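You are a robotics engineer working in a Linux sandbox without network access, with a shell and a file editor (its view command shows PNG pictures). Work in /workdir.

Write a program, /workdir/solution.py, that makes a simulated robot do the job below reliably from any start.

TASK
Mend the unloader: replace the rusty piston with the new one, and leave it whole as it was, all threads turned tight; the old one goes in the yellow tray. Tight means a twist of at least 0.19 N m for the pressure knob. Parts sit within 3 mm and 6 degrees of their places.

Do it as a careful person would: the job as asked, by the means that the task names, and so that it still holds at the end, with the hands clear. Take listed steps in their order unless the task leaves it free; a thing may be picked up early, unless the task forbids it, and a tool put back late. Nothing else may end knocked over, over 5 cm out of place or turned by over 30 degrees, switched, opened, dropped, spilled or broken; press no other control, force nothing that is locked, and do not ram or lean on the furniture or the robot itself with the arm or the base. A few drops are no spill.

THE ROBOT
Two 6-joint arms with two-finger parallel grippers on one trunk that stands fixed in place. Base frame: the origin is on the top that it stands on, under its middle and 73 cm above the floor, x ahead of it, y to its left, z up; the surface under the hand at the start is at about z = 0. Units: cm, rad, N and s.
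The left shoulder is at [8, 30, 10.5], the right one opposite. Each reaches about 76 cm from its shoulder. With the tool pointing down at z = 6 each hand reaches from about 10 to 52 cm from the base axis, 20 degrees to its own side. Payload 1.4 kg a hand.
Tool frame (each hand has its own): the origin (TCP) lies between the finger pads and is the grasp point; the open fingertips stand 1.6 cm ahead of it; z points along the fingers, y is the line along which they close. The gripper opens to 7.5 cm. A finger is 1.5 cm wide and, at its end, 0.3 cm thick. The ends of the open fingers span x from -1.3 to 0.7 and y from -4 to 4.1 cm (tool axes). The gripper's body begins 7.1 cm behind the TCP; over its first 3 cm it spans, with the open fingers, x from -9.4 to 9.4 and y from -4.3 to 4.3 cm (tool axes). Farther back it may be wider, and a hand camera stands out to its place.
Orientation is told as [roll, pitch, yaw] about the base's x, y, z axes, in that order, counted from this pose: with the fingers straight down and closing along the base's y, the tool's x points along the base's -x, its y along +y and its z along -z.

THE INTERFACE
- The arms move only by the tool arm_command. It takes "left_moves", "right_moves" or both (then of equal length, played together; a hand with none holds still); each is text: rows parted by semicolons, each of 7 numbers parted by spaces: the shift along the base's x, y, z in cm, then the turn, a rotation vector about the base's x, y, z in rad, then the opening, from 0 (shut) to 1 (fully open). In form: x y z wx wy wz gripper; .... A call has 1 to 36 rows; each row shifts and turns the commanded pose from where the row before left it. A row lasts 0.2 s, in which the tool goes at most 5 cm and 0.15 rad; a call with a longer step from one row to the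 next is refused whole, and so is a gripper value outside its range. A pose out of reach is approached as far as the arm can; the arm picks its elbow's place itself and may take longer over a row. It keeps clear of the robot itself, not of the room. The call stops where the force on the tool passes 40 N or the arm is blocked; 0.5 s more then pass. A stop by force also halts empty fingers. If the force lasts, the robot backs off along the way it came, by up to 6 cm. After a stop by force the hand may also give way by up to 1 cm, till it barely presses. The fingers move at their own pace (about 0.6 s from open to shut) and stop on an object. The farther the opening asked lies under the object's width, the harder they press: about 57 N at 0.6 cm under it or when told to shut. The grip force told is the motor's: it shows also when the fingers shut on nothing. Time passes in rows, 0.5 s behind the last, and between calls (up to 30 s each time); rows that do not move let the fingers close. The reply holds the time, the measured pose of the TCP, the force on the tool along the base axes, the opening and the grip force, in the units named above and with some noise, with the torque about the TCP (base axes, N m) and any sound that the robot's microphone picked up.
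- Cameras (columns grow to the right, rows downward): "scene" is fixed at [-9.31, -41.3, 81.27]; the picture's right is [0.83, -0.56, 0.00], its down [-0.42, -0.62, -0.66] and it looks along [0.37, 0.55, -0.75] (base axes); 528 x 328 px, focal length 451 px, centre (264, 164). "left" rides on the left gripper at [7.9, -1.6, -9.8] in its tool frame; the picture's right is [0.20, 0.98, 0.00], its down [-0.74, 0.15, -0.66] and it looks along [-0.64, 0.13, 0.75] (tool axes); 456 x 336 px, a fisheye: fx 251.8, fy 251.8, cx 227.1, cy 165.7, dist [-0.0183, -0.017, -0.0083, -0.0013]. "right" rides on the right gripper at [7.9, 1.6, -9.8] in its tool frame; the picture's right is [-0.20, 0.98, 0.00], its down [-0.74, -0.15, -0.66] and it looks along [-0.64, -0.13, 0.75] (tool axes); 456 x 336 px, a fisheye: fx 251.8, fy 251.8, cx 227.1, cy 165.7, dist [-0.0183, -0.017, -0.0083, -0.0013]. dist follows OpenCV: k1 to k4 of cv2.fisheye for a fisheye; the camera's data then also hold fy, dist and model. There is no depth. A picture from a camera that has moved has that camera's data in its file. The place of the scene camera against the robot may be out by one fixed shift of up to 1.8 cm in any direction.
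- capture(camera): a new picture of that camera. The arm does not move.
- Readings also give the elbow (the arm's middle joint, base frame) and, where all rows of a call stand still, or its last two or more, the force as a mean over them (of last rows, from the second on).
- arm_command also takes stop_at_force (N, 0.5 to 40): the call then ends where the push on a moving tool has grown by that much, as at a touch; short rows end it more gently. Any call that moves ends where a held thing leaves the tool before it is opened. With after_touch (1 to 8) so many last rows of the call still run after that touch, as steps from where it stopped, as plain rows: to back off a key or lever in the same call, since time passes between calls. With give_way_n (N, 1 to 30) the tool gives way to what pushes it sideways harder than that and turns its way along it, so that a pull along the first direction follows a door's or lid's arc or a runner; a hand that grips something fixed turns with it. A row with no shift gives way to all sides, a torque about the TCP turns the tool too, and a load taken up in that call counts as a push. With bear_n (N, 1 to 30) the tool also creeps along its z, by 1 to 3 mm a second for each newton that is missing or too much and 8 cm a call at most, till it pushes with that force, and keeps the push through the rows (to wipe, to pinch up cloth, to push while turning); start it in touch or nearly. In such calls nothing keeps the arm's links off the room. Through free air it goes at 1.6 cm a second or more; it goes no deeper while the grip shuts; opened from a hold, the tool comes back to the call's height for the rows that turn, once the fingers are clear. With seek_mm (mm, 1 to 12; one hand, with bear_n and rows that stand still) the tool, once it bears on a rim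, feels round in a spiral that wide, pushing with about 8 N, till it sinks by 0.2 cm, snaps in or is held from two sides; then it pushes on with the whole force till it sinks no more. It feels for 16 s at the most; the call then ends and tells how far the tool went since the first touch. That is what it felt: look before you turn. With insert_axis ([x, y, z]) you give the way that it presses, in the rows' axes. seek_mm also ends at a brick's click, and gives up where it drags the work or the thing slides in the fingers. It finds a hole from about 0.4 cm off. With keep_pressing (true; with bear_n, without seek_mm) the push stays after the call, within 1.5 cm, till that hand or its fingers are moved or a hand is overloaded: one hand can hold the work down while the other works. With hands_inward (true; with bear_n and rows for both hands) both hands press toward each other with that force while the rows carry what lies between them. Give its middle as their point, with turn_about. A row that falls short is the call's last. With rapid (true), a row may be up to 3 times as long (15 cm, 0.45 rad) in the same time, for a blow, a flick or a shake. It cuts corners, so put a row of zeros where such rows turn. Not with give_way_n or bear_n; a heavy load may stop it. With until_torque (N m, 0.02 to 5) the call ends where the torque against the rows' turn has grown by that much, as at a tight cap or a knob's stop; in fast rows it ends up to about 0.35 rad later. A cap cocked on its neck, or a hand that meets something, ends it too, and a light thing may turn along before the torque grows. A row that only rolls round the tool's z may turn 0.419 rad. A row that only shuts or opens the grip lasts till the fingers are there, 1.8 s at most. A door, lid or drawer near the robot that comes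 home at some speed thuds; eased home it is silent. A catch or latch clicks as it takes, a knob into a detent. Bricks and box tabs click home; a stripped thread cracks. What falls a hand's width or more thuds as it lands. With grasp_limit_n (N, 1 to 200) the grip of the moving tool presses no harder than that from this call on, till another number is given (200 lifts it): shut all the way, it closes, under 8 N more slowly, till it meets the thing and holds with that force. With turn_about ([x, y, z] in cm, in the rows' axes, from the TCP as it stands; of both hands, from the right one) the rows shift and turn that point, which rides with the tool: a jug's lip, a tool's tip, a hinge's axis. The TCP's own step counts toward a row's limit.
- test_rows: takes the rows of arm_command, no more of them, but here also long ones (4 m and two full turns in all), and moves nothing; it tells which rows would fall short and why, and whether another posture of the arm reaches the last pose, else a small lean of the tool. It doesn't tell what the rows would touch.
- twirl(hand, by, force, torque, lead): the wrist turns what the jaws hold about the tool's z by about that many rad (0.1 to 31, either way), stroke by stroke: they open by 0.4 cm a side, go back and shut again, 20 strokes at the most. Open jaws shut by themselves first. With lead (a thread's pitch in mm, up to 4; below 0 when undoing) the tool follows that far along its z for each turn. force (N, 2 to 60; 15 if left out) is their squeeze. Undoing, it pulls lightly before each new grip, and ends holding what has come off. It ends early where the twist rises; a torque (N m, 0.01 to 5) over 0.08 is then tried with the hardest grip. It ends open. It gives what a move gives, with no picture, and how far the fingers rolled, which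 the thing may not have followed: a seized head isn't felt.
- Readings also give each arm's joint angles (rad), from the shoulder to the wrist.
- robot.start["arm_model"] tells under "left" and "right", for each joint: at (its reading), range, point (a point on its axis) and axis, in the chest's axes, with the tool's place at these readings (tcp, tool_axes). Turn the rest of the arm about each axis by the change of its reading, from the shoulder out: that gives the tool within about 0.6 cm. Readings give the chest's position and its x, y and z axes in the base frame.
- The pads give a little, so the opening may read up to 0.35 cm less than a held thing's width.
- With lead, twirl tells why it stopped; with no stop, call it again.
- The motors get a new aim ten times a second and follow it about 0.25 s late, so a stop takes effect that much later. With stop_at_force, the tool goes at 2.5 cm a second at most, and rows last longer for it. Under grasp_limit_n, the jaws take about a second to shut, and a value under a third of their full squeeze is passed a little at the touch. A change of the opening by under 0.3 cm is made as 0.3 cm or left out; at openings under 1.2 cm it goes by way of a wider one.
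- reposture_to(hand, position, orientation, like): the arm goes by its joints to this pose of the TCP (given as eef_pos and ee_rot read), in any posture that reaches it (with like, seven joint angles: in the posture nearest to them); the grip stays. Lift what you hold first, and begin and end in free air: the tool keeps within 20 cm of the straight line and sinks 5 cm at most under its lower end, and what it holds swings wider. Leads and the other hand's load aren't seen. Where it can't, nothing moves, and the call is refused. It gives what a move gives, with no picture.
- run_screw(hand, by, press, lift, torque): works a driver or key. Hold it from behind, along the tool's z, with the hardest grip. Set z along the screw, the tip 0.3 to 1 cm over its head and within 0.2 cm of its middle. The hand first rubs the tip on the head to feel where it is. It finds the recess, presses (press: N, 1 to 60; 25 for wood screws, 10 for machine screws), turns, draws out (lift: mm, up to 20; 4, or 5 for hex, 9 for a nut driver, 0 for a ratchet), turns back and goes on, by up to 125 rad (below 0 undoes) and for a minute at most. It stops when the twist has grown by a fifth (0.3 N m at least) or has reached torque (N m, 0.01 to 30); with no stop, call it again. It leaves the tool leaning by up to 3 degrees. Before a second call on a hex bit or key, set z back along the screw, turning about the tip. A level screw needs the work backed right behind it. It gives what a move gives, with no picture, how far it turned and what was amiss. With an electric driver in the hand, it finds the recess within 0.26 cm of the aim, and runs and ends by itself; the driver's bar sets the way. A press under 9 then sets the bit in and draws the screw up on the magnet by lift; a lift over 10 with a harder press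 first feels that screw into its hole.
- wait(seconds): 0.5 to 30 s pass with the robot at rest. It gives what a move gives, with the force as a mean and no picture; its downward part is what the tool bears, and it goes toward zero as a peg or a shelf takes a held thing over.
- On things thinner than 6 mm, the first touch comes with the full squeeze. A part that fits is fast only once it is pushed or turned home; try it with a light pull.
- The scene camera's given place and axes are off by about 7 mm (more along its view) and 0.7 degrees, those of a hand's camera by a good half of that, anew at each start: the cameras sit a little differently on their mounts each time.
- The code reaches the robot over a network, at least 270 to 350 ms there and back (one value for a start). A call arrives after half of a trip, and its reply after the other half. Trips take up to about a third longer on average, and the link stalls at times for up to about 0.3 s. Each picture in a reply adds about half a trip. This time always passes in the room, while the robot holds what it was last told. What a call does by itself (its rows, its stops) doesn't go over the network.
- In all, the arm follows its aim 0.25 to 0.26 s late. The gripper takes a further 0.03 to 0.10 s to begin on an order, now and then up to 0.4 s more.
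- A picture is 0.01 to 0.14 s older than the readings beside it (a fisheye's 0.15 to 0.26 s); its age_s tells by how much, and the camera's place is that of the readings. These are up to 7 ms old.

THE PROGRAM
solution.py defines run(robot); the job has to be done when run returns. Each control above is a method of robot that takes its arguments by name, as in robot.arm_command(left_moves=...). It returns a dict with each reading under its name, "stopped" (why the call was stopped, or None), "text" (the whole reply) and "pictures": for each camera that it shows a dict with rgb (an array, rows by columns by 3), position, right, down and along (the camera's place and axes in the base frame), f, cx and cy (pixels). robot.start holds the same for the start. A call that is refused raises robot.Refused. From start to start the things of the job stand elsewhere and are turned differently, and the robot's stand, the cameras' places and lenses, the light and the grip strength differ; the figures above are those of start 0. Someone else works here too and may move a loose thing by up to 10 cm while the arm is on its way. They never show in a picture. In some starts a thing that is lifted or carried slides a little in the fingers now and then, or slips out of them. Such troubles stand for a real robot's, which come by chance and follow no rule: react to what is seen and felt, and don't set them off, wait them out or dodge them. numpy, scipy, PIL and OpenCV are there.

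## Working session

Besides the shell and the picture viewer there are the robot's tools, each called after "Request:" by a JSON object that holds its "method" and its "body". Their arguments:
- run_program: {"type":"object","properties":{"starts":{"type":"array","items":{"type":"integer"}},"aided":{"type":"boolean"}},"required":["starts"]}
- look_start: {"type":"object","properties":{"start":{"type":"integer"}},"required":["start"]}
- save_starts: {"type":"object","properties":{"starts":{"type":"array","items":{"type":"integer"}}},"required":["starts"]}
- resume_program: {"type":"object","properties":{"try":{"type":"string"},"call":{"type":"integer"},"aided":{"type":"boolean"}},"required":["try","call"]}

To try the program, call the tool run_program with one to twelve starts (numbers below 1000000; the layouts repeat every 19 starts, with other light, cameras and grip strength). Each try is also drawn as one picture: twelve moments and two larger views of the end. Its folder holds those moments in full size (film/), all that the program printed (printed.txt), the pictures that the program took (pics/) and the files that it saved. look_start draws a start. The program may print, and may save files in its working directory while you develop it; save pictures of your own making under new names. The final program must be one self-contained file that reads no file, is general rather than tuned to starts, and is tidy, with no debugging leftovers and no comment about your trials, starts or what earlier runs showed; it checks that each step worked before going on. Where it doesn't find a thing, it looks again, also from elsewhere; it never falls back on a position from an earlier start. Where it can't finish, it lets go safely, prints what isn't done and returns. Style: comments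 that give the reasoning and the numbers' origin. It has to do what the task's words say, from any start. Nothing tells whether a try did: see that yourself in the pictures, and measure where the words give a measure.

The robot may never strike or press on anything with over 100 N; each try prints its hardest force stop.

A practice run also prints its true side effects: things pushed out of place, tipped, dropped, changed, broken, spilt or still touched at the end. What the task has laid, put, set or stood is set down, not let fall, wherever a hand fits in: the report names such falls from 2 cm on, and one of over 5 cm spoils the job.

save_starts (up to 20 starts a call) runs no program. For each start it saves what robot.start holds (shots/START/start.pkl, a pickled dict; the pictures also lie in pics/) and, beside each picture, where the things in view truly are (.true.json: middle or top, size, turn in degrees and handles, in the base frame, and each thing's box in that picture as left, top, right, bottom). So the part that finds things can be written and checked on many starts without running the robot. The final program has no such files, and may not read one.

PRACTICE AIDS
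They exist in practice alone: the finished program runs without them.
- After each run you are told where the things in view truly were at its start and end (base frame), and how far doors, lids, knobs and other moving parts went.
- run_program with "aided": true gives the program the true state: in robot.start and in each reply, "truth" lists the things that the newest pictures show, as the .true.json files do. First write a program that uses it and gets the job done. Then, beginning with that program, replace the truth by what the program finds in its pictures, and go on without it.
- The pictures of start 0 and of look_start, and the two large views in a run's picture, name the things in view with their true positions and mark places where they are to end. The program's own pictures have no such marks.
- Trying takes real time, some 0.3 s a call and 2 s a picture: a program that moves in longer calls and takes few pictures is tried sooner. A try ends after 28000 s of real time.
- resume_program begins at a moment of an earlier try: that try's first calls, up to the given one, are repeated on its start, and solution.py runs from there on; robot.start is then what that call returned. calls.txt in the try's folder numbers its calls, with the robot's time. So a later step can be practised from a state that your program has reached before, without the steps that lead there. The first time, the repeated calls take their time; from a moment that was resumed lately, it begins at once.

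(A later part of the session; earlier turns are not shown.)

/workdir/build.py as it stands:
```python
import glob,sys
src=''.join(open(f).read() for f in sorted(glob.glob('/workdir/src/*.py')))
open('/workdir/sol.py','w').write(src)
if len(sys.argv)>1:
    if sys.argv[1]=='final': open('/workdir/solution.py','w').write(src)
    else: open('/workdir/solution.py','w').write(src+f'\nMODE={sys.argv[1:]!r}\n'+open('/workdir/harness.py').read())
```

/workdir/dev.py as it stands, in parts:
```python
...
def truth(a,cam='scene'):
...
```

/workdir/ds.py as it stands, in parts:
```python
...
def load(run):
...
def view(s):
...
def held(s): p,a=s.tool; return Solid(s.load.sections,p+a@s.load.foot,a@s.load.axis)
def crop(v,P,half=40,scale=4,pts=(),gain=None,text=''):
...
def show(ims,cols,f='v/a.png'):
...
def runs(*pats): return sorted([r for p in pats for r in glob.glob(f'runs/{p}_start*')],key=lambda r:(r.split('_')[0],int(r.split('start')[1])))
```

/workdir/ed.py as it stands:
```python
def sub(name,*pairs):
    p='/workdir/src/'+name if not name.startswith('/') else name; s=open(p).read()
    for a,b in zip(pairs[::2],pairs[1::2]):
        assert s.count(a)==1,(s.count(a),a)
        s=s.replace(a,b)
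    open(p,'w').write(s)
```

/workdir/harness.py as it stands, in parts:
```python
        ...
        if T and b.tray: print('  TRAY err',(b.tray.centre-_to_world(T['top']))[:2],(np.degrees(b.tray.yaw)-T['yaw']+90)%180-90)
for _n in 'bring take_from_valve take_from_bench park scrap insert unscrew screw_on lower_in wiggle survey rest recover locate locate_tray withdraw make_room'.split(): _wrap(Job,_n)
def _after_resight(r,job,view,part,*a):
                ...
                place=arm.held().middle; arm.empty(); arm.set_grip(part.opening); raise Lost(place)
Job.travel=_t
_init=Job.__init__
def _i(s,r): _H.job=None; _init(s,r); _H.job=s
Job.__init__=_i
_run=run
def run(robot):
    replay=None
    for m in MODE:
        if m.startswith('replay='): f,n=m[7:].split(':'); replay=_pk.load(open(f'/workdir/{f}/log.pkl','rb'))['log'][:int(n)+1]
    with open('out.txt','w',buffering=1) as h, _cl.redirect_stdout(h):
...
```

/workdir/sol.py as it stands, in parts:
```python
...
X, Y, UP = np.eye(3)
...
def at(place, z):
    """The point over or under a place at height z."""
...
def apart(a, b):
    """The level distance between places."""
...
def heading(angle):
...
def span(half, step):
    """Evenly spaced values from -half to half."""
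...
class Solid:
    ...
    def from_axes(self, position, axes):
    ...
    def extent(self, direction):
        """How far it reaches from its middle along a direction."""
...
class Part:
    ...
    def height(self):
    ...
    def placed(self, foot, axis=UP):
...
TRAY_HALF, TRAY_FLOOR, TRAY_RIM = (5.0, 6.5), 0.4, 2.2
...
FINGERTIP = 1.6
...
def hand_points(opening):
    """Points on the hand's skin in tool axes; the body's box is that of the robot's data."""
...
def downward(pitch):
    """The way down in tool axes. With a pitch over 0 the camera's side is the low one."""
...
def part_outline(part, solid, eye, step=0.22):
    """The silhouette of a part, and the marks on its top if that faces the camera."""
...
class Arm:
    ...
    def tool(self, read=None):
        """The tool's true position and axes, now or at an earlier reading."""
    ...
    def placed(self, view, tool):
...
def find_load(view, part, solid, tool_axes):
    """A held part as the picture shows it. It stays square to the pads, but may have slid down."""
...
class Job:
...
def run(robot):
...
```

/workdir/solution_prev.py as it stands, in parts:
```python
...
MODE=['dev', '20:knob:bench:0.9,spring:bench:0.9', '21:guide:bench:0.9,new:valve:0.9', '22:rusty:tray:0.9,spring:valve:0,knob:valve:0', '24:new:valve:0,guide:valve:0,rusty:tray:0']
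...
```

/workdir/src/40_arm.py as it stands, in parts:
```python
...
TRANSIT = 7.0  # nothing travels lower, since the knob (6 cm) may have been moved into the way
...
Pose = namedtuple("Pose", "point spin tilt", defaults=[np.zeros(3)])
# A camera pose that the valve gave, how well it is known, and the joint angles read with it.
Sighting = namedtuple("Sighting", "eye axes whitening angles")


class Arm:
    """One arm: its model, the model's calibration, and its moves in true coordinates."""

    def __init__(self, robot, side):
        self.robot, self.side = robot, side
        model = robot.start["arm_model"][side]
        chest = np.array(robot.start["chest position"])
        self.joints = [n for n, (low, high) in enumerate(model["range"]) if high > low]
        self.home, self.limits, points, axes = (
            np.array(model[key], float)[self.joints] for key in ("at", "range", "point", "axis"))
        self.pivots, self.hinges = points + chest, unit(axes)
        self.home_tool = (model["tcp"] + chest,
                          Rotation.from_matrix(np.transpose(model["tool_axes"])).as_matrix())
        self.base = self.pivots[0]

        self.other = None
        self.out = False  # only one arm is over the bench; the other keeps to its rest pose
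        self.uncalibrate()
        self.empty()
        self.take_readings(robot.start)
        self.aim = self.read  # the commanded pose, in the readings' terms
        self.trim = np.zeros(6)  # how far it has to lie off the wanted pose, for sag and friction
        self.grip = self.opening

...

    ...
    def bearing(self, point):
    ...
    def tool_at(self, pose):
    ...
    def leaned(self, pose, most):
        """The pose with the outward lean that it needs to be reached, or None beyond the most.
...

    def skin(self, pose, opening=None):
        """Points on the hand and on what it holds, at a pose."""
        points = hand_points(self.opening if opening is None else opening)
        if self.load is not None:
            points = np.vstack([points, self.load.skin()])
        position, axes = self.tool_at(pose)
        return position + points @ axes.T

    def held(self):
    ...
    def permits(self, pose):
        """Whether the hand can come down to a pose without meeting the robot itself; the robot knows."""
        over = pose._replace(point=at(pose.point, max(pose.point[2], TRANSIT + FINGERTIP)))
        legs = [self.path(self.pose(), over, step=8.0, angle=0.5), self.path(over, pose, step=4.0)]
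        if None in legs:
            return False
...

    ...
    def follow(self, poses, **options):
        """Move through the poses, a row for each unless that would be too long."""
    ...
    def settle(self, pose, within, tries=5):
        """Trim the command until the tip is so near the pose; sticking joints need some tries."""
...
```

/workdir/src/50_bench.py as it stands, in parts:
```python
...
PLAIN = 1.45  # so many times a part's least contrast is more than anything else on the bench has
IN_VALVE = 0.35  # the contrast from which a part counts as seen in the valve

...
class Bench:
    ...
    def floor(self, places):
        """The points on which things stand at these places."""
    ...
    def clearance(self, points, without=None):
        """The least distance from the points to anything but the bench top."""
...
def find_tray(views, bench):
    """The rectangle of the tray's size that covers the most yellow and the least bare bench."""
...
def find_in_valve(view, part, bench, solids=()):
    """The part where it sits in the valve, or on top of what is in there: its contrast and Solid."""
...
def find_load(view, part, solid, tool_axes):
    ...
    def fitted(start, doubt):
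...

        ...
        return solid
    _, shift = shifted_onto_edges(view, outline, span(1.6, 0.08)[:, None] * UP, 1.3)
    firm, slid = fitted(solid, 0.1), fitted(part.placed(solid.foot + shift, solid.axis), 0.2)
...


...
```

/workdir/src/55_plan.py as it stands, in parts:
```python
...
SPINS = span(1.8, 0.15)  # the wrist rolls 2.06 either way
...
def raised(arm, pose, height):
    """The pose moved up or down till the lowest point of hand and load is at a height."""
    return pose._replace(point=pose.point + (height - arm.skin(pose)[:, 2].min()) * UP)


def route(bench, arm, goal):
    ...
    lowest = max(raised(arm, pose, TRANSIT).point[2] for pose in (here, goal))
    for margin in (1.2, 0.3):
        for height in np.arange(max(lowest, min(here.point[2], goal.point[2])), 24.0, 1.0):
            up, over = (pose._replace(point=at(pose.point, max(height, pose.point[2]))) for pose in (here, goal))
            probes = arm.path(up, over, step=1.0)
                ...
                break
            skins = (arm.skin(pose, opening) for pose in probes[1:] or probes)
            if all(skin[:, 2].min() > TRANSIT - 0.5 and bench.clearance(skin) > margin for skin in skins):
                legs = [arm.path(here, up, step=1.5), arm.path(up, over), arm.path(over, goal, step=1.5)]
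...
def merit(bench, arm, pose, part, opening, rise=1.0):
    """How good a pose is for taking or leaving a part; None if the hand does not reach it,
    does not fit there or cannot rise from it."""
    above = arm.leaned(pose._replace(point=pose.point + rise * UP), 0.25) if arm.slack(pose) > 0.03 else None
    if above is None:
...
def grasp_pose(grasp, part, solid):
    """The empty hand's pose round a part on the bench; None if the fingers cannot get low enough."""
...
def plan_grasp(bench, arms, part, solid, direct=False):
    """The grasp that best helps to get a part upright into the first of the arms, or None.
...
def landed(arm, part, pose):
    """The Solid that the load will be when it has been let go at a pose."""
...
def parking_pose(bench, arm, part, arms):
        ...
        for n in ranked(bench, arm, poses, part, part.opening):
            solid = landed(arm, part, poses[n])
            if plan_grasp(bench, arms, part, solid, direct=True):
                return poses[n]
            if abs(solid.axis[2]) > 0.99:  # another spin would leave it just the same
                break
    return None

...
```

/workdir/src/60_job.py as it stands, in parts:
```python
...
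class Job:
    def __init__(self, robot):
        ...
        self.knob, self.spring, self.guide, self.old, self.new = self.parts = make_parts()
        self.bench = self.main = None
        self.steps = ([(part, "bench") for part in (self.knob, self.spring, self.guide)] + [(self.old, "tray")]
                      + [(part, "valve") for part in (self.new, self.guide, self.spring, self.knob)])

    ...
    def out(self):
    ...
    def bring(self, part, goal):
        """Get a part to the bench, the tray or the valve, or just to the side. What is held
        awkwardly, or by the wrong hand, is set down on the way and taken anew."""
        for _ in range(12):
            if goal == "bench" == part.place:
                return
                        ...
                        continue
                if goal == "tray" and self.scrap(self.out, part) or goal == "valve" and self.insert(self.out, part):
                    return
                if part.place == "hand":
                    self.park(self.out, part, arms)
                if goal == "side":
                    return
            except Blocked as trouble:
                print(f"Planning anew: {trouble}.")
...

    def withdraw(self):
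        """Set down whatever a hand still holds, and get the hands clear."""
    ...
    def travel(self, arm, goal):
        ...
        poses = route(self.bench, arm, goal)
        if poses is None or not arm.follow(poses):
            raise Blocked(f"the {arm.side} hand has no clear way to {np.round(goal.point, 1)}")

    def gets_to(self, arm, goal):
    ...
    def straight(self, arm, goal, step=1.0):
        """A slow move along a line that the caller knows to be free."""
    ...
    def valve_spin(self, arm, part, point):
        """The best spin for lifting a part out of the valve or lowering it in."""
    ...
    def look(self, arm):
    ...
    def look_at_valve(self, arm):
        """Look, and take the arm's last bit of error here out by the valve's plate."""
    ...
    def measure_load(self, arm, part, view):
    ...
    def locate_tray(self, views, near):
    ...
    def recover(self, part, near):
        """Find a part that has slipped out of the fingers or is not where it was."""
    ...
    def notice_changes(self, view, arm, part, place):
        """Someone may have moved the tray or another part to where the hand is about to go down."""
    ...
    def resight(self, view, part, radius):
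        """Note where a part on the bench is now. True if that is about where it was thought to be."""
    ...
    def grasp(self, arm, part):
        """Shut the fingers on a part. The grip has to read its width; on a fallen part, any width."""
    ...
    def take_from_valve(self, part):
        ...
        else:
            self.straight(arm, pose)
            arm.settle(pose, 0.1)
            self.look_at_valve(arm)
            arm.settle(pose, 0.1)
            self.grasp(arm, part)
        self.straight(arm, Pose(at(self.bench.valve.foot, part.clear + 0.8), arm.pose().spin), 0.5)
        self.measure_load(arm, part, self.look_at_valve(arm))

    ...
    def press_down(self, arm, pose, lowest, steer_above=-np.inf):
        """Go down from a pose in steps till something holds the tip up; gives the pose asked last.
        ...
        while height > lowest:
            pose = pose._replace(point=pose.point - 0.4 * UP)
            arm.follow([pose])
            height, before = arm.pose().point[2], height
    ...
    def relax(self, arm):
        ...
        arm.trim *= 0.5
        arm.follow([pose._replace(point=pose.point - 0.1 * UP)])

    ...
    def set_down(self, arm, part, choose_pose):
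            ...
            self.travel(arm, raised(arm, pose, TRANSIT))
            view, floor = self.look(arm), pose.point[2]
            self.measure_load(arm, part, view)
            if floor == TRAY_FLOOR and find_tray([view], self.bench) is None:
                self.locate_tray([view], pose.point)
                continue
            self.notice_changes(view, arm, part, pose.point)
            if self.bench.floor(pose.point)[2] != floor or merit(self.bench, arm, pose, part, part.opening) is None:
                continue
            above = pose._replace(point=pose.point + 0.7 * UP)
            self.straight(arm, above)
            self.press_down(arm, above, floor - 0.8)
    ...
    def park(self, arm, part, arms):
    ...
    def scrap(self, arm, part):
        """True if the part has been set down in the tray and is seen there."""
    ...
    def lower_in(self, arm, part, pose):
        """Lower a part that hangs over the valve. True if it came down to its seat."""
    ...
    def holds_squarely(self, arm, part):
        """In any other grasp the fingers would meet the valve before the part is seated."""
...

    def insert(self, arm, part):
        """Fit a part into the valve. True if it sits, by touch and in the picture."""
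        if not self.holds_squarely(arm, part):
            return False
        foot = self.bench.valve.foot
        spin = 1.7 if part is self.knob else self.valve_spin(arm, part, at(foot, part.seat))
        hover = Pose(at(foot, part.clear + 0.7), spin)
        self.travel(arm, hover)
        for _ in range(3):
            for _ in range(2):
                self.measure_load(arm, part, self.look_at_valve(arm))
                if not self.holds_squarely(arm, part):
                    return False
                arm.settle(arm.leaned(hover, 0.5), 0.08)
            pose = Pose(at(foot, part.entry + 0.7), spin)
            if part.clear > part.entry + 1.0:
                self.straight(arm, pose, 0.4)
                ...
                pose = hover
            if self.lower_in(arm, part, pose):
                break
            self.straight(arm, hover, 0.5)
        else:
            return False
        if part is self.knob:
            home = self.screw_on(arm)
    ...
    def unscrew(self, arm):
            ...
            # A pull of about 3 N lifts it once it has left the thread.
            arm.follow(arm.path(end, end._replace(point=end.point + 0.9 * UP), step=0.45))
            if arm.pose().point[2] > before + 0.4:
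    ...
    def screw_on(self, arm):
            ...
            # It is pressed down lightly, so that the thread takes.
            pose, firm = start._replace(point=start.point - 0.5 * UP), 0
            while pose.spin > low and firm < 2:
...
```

```bash
cd /workdir && awk '/> take_from_bench new piston #313/{on=1} /> take_from_bench new piston #345/{on=0} on' runs/031_start21/out.txt | cut -c1-150; python - <<'E'
from ds import *
D=load('runs/031_start21')
ims=[]
for s in D:
    if s.n in(330,335,341,391,397):
        v=view(s); p=s.parts['new piston']; so=held(s) if s.load else p.solid
        print(s.n,s.truth.get('new piston',[0,0])[:2],so.middle)
        ims.append(crop(v,so.middle,60,2,[part_outline(p,so,v.eye).points],text=str(s.n)))
show(ims,3)
E
```

```text
> take_from_bench new piston #313 t511.3
   #314 t514.5 l n6 [26.26, 20.15, 9.2] [-0.023, 0.012, 0.916] F[-0.8, 1.1, 0.2] Tz0.02 op4.38  
  FOUND new piston #315 r2.0 0.76 (array([26.78, 21.59,  0.52]), 95)
  PART new piston #315 [0.25 0.01 0.29] tilt 96 believed 95 same at [26.78 21.59  0.52]
  FOUND guide #315 r6.0 0.99 (array([34.47, 18.97,  0.9 ]), 0)
   #316 t519.1 l n13 [26.21, 20.08, 4.42] [-0.078, -0.67, 0.96] F[-0.7, 0.5, 0.9] Tz0.0 op4.38  
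   #317 t520.8 l n4 [26.18, 20.06, 1.69] [-0.075, -0.675, 0.958] F[-0.4, -1.1, 6.1] Tz0.1 op4.38  
   #318 t521.9 l n1 [26.24, 20.16, 1.7] [-0.072, -0.679, 0.941] F[-2.2, -2.8, 6.3] Tz-0.03 op4.36  
   #319 t522.9 l n1 [26.26, 20.16, 1.68] [-0.072, -0.679, 0.941] F[-5.3, -2.7, 9.7] Tz-0.14 op4.36  
   #320 t524.0 l n1 [26.26, 20.19, 1.65] [-0.073, -0.679, 0.941] F[-7.4, -1.8, 11.4] Tz-0.2 op4.36  
   #321 t525.1 l n1 [26.27, 20.16, 1.64] [-0.073, -0.677, 0.944] F[-6.9, -2.7, 14.1] Tz-0.22 op4.36  
   #322 t526.2 l n1 [26.27, 20.16, 1.63] [-0.073, -0.677, 0.944] F[-7.2, -5.4, 17.6] Tz-0.14 op4.36  
   #323 t527.2 l n1 [26.27, 20.16, 1.59] [-0.073, -0.681, 0.946] F[-8.8, -4.2, 20.4] Tz-0.21 op4.34  
   #324 t528.4 l n1 [26.28, 20.18, 1.61] [-0.075, -0.679, 0.948] F[-9.9, -8.7, 21.3] Tz0.03 op4.34  
   #325 t529.5 l n1 [26.28, 20.19, 1.62] [-0.073, -0.675, 0.948] F[-9.3, -4.8, 19.7] Tz-0.24 op4.34  
   #326 t530.7 l n1 [26.3, 20.2, 1.62] [-0.071, -0.67, 0.953] F[-10.7, -6.9, 21.5] Tz-0.09 op4.34  
   #327 t531.7 l n1 [26.29, 20.19, 1.61] [-0.071, -0.67, 0.951] F[-9.3, -5.5, 20.3] Tz-0.21 op4.34  
   #328 t533.0 l n1 [27.18, 20.91, 1.6] [-0.093, -0.729, 0.981] F[-3.9, -3.2, 14.1] Tz-0.01 op1.04  
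   #329 t534.5 l n3 [27.14, 22.35, 2.82] [-0.066, -0.761, 1.004] F[-1.4, 0.0, -0.5] Tz0.01 op1.04  
  HELD new piston #330 true-believed (tool axes) [-0.99 -0.08  0.64] tilt 98 believed 96.8
  SLID new piston #330 [-0.55 -0.05 -0.06]
> insert left new piston #330 t534.5
> park left new piston #330 t534.5
  SPOT new piston (array([26.9 , 21.77,  0.  ]), np.float64(-1.35)) pitch -0.81
   #333 t544.4 l n36 [26.66, 21.69, 8.77] [0.077, 0.801, -1.595] F[-0.7, 1.2, -0.8] Tz-0.01 op1.04  
   #334 t545.5 l n1 [26.66, 21.7, 8.78] [0.079, 0.801, -1.595] F[-0.8, 0.5, -0.6] Tz0.03 op1.04  
  HELD new piston #335 true-believed (tool axes) [-0.67  0.1   0.72] tilt 7 believed 4.9
  FOUND guide #335 r6.0 0.99 (array([34.63, 19.  ,  1.34]), 0)
   #336 t548.5 l n6 [26.75, 22.15, 6.16] [0.066, 0.838, -1.607] F[1.7, 3.9, 22.2] Tz0.3 op1.04  
   #337 t549.5 l n1 [26.84, 22.18, 6.19] [0.063, 0.843, -1.615] F[2.0, 3.2, 23.4] Tz0.27 op1.04  
   #338 t550.6 l n1 [26.87, 22.51, 6.54] [0.064, 0.859, -1.608] F[-0.5, 1.5, 2.3] Tz-0.14 op1.04  
   #339 t551.8 l n1 [26.84, 22.48, 6.52] [0.064, 0.859, -1.608] F[-0.5, 1.0, 5.3] Tz-0.08 op4.34  
   #340 t553.5 l n4 [26.99, 22.75, 9.35] [0.11, 0.86, -1.574] F[0.0, -0.8, -0.9] Tz0.02 op4.34  
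  FOUND new piston #341 r2.0 0.25 None
  PART new piston #341 [-1.86 -5.24 -1.4 ] tilt 96 believed 0 same at [27.16 23.1   2.15]
  GRASP new piston left spin -1.35 pitch 0.0 op 4.4
> take_from_bench new piston #342 t553.5
   #343 t558.0 l n12 [27.29, 23.2, 8.92] [0.015, -0.014, -1.599] F[1.1, -1.4, 0.3] Tz0.04 op4.34  
  FOUND new piston #344 r2.0 0.25 None
  FOUND new piston #344 r12.0 0.59 (array([25.24, 17.92,  0.74]), 95)
  PART new piston #344 [ 0.08 -0.01  0.07] tilt 96 believed 95 CHANGED at [25.24 17.92  0.74]
  GRASP new piston left spin 1.90 pitch 0.0 op 4.4
330 (array([27.7 , 23.66,  2.  ]), 98) [26.96 22.84  1.77]
335 (array([27.1 , 22.36,  7.4 ]), 7) [26.98 22.29  8.34]
341 (array([25.3 , 17.86,  0.8 ]), 96) [27.16 23.1   2.15]
391 (array([26.6 , 22.26,  7.7 ]), 7) [26.47 22.26  8.38]
397 (array([26.4 , 22.26,  2.2 ]), 0) [26.56 23.01  2.15]
```

View /workdir/v/a.png

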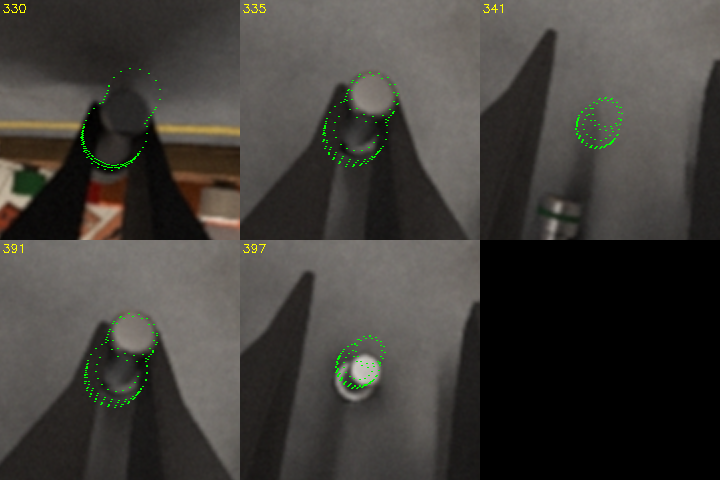

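```bash
cd /workdir && python - <<'E'
from ed import sub
sub('40_arm.py','''Sighting = namedtuple("Sighting", "eye axes whitening angles")

''','''Sighting = namedtuple("Sighting", "eye axes whitening angles")


def lifted(pose, by):
    return pose._replace(point=pose.point + by * UP)

''',
'''        self.out = False  # only one arm is over the bench; the other keeps to its rest pose
''','''        self.out = False  # only one arm is over the bench; the other keeps to its rest pose
        self.barred = []  # poses that the hand has failed to get to
''',
'''    def skin(self, pose, opening=None):
        """Points on the hand and on what it holds, at a pose."""
        points = hand_points(self.opening if opening is None else opening)
        if self.load is not None:
            points = np.vstack([points, self.load.skin()])
        position, axes = self.tool_at(pose)
        return position + points @ axes.T
''','''    def skin(self, pose, opening=None, slide=0.0):
        """Points on the hand and on what it holds, at a pose; also where that is if it slides down so far."""
        position, axes = self.tool_at(pose)
        points = position + hand_points(self.opening if opening is None else opening) @ axes.T
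        if self.load is None:
            return points
        load = self.load.from_axes(position, axes).skin()
        return np.vstack([points, load, load - slide * UP])

    @property
    def slide(self):
        """How far the load may slide down in the fingers and still be held: about half its height."""
        return 0.0 if self.load is None else self.load.extent(downward(self.pitch))
''',
'''        over = pose._replace(point=at(pose.point, max(pose.point[2], TRANSIT + FINGERTIP)))
        legs =''','''        if any(apart(pose.point, bar.point) < 2.0 and abs(pose.spin - bar.spin) < 0.2 for bar in self.barred):
            return False
        over = lifted(pose, max(TRANSIT + FINGERTIP - pose.point[2], 0.0))
        legs =''')
sub('55_plan.py','''    return pose._replace(point=pose.point + (height - arm.skin(pose)[:, 2].min()) * UP)''','''    return lifted(pose, height - arm.skin(pose)[:, 2].min())''',
'''    for margin in (1.2, 0.3):''','''    for margin, slide in ((1.2, arm.slide), (0.3, arm.slide), (0.3, 0.0)):''',
'''            up, over = (pose._replace(point=at(pose.point, max(height, pose.point[2]))) for pose in (here, goal))''',
'''            up, over = (lifted(pose, max(height - pose.point[2], 0.0)) for pose in (here, goal))''',
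'''            skins = (arm.skin(pose, opening) for pose in probes[1:] or probes)
            if all(skin[:, 2].min() > TRANSIT - 0.5 and bench.clearance(skin) > margin for skin in skins):''',
'''            if all(arm.skin(pose, opening)[:, 2].min() > TRANSIT - 0.5
                   and bench.clearance(arm.skin(pose, opening, slide)) > margin for pose in probes[1:] or probes):''',
'''    above = arm.leaned(pose._replace(point=pose.point + rise * UP), 0.25) if''','''    above = arm.leaned(lifted(pose, rise), 0.25) if''',
'''            solid = landed(arm, part, poses[n])
            if plan_grasp(bench, arms, part, solid, direct=True):
                return poses[n]
            if abs(solid.axis[2]) > 0.99:  # another spin would leave it just the same
                break
''','''            # It may come to rest a cm off and, if it lies, a little askew.
            solids = [landed(arm, part, Pose(spot + side * heading(arm.bearing(spot)), SPINS[n] + 0.25 * side))
                      for side in (-1, 1)]
            if all(plan_grasp(bench, arms, part, solid, direct=True) for solid in solids):
                return poses[n]
            if abs(solids[0].axis[2]) > 0.99:  # another spin would leave it just the same
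                break
''')
sub('50_bench.py','''span(1.6, 0.08)[:, None] * UP, 1.3)''','''np.arange(-0.6 * part.height, 1.2, 0.08)[:, None] * UP, 1.3)''',
'IN_VALVE = 0.35','IN_VALVE = 0.4')
sub('60_job.py','''        for _ in range(12):
            if goal == "bench" == part.place:''','''        beneath = self.beneath.get(part) if goal == "valve" else None
        for _ in range(20):
            if goal == "bench" == part.place:''',
'''                if goal == "tray" and self.scrap(self.out, part) or goal == "valve" and self.insert(self.out, part):
                    return
                if part.place == "hand":
                    self.park(self.out, part, arms)
                if goal == "side":
                    return
''','''                if goal == "tray" and self.scrap(self.out, part):
                    return
                if goal == "valve" and self.insert(self.out, part, beneath):
                    return
                if part.place == "hand":
                    self.park(self.out, part, arms)
                if goal == "side":
                    return
                if beneath and beneath.solid is None and not self.restore(beneath):
                    beneath = None  # it is there, and only does not show from over the valve
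''',
'''    def withdraw(self):''','''    def restore(self, part):
        """Seek a part that no longer shows in the valve, and fit it again. True if it had come out."""
        self.recover(part, self.bench.valve.foot)
        gone = part.place == "bench"
        self.bring(part, "valve")
        return gone

    def withdraw(self):''',
'''        self.bench = self.main = None
''','''        self.bench = self.main = None
        self.beneath = {self.guide: self.new, self.spring: self.guide, self.knob: self.spring}
''',
'''        if poses is None or not arm.follow(poses):
''','''        if poses is None or not arm.follow(poses):
            arm.barred.append(goal)
''',
'''        self.straight(arm, pose)
        arm.settle(pose, 0.15)
        if sighted and not self.resight(self.look(arm), part, 2.0):
            return False
        arm.settle(grasp_pose(grasp, part, part.solid) or pose, 0.12)
        self.grasp(arm, part)
''','''        # Round a fallen part the fingertips come close to the bench, so the last bit goes by touch.
        short = 0.6 if part.solid.tilt > 0.1 or grasp.pitch else 0.0
        self.straight(arm, lifted(pose, short))
        arm.settle(lifted(pose, short), 0.15)
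        if sighted and not self.resight(self.look(arm), part, 2.0):
            return False
        pose = grasp_pose(grasp, part, part.solid) or pose
        arm.settle(lifted(pose, short), 0.12)
        if short:
            self.press_down(arm, lifted(pose, short), pose.point[2] + 0.1)
        self.grasp(arm, part)
''',
'''            pose = pose._replace(point=pose.point - 0.4 * UP)
''','''            pose = lifted(pose, -0.4)
''',
'''        arm.follow([pose._replace(point=pose.point - 0.1 * UP)])''','''        arm.follow([lifted(pose, -0.1)])''',
'''            view, floor = self.look(arm), pose.point[2]
            self.measure_load(arm, part, view)
            if floor == TRAY_FLOOR and find_tray([view], self.bench) is None:
                self.locate_tray([view], pose.point)
                continue
            self.notice_changes(view, arm, part, pose.point)
            if self.bench.floor(pose.point)[2] != floor or merit(self.bench, arm, pose, part, part.opening) is None:
                continue
            above = pose._replace(point=pose.point + 0.7 * UP)
''','''            view, floor = self.look(arm), self.bench.floor(pose.point)[2]
            self.measure_load(arm, part, view)
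            if floor > 0 and find_tray([view], self.bench) is None:
                self.locate_tray([view], pose.point)
                continue
            self.notice_changes(view, arm, part, pose.point)
            if self.bench.floor(pose.point)[2] != floor or merit(self.bench, arm, pose, part, part.opening) is None:
                continue
            # A leaning hand looks down along its load, so that a slide hardly shows.
            above = lifted(pose, 0.8 + abs(arm.pitch))
''',
'''    def insert(self, arm, part):
        """Fit a part into the valve. True if it sits, by touch and in the picture."""
        if not self.holds_squarely(arm, part):
            return False
        foot = self.bench.valve.foot
        spin = 1.7 if part is self.knob else self.valve_spin(arm, part, at(foot, part.seat))
        hover = Pose(at(foot, part.clear + 0.7), spin)
        self.travel(arm, hover)
        for _ in range(3):
            for _ in range(2):
                self.measure_load(arm, part, self.look_at_valve(arm))
                if not self.holds_squarely(arm, part):
                    return False
                arm.settle(arm.leaned(hover, 0.5), 0.08)
            pose = Pose(at(foot, part.entry + 0.7), spin)
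''','''    def insert(self, arm, part, beneath):
        """Fit a part into the valve, over the one beneath. True if it sits, by touch and in the picture."""
        if not self.holds_squarely(arm, part):
            return False
        foot = self.bench.valve.foot
        spin = 1.7 if part is self.knob else self.valve_spin(arm, part, at(foot, part.seat))
        hover = Pose(at(foot, part.clear + 0.7), spin)
        # It comes in so high that it clears the valve even if it has slid on the way.
        self.travel(arm, lifted(hover, arm.slide))
        self.measure_load(arm, part, self.look_at_valve(arm))
        for _ in range(3):
            self.straight(arm, hover, 0.5)
            for _ in range(2):
                view = self.look_at_valve(arm)
                self.measure_load(arm, part, view)
                if not self.holds_squarely(arm, part):
                    return False
                missing = beneath and find_in_valve(view, beneath, self.bench, [arm.held()])[0] < IN_VALVE
                arm.settle(arm.leaned(hover, 0.5), 0.08)
            if missing:
                beneath.solid = None
                return False
            pose = Pose(at(foot, part.entry + 0.7), spin)
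''',
'''            if self.lower_in(arm, part, pose):
                break
            self.straight(arm, hover, 0.5)
        else:
            return False
''','''            if self.lower_in(arm, part, pose):
                break
        else:
            self.straight(arm, hover, 0.5)
            return False
''',
'''end._replace(point=end.point + 0.9 * UP), step=0.45''','''lifted(end, 0.9), step=0.45''',
'''start._replace(point=start.point - 0.5 * UP), 0''','''lifted(start, -0.5), 0''')
E
python build.py; cat t28.py
```

```text
from t21 import *
HH={'new piston':2.2,'rusty piston':2.2,'spring':1.6,'guide':1.05,'knob':3.}
rng=np.random.default_rng(0)
for name in sys.argv[1:]:
    D=[d for d in samples(name,runs('020','021')) if d[1]=='hover']
    for mode in ('same','slid'):
        E=[];SL=[]
        for s,_,c in D:
            v=view(s); p=[q for q in make_parts() if q.name==name][0]; A=s.tool[1]; foot=c-HH[name]*UP
            d=rng.normal(size=3)*[.1,0,.12]; pitch=0
            if mode=='slid': d=d+[0,0,-rng.uniform(.4,1.2)]
            ax=turn(pitch*A[:,1])@UP
            f=find_load(v,p,p.placed(c+A@d-HH[name]*ax,ax),A); sl=0
            E.append([*((f.foot-foot)@A),np.degrees(f.axis@A[:,0]-UP@A[:,0])]); SL.append(sl)
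        E=np.array(E); print(name,mode,len(E),'slid',np.mean(SL).round(2),'median',np.median(E,0),'sd',E.std(0),'max',abs(E).max(0))
```

```bash
cd /workdir && cat > t28.py <<'E'
from ds import *
import sys
HH={'new piston':2.2,'rusty piston':2.2,'spring':1.6,'guide':1.05,'knob':3.}
rng=np.random.default_rng(0)
ALL=[s for r in runs('029','030','031') for s in load(r) if s.load is not None and s.side]
for name in ('knob','spring','guide','new piston'):
    D=[s for s in ALL if s.parts[name].place=='hand' and name in s.truth and s.truth[name][1]<3][::2]
    for mode in ('same','slid','far'):
        E=[];bad=[]
        for s in D:
            v=view(s); p=s.parts[name]; A=s.tool[1]; h=held(s); c=s.truth[name][0]
            if abs((c-h.foot-HH[name]*h.axis)@A).max()>.45: continue
            d=rng.normal(size=3)*[.1,0,.12]
            if mode=='slid': d=d+[0,0,-rng.uniform(.4,1.2)*min(1,p.height/2.5)]
            if mode=='far': d=d+[0,0,-rng.uniform(.3,.5)*p.height]
            f=find_load(v,p,p.placed(h.foot+A@d,h.axis),A)
            E.append((f.foot-h.foot)@A)
            if abs(E[-1]).max()>.4: bad.append((s.run[5:],s.n,d[2].round(1),E[-1]))
        E=np.array(E); print(name,mode,len(E),'sd',E.std(0),'max',abs(E).max(0),len(bad),bad[:3])
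s=[s for s in load('runs/031_start26') if s.n==322][0]
h=held(s); print(find_load(view(s),s.parts['knob'],h,s.tool[1]).foot-h.foot)
E
time python t28.py | sed 's/np.float64//g;s/array//g'
```

```text
knob same 34 sd [0.07 0.01 0.03] max [0.22 0.03 0.09] 0 []
knob slid 34 sd [0.07 0.01 0.03] max [0.21 0.03 0.09] 0 []
knob far 34 sd [0.1  0.02 0.46] max [0.4  0.09 1.88] 3 [('031_start26', 81, (-2.4), ([ 0.19, -0.09,  1.45])), ('031_start26', 320, (-2.5), ([-0.02, -0.04,  1.27])), ('031_start28', 362, (-1.9), ([ 0.4 ,  0.01, -1.88]))]
spring same 36 sd [0.07 0.01 0.06] max [0.22 0.04 0.13] 0 []
spring slid 36 sd [0.06 0.02 0.07] max [0.21 0.04 0.18] 0 []
spring far 36 sd [0.07 0.01 0.05] max [0.21 0.03 0.17] 0 []
guide same 39 sd [0.06 0.01 0.06] max [0.21 0.03 0.18] 0 []
guide slid 39 sd [0.07 0.01 0.17] max [0.18 0.04 0.93] 1 [('030_start26', 128, (-1.0), ([ 0.1 , -0.  , -0.93]))]
guide far 39 sd [0.08 0.02 0.18] max [0.3  0.06 0.79] 3 [('029_start32', 135, (-0.8), ([ 0.3 ,  0.06, -0.59])), ('030_start25', 136, (-0.6), ([ 0.21,  0.03, -0.41])), ('030_start26', 128, (-0.8), ([ 0.02,  0.01, -0.79]))]
new piston same 23 sd [0.07 0.02 0.07] max [0.23 0.06 0.18] 0 []
new piston slid 23 sd [0.1  0.02 0.19] max [0.27 0.05 0.47] 2 [('030_start26', 171, (-0.7), ([ 0.25, -0.04, -0.45])), ('031_start25', 186, (-0.7), ([ 0.27, -0.  , -0.47]))]
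new piston far 23 sd [0.07 0.02 0.1 ] max [0.2  0.05 0.24] 0 []
[-0.   -0.01 -2.28]
real	0m13.001s
user	0m12.536s
sys	0m0.468s
```

```bash
cd /workdir && python - <<'E'
from ed import sub
sub('/workdir/harness.py','''Job.travel=_t
''','''Job.travel=_t
_bring=Job.bring
def _b(job,part,goal):
    _bring(job,part,goal)
    m=f'drop={part.name.split()[0]}:steal:0'
    if goal=='valve' and m in MODE:
        MODE.remove(m); print('  DROP',m); seated=part.solid; _bring(job,part,'bench'); part.place,part.solid='valve',seated
Job.bring=_b
''',"make_room'.split()","make_room restore'.split()")
E
python build.py dev 21:new:valve:0.9 25:new:valve:0.9 26:spring:steal:0 29:new:valve:0.9,guide:bench:0.9 30:guide:steal:0 31:knob:valve:0.9 33:knob:bench:0.9
```

```text
(no output)
```

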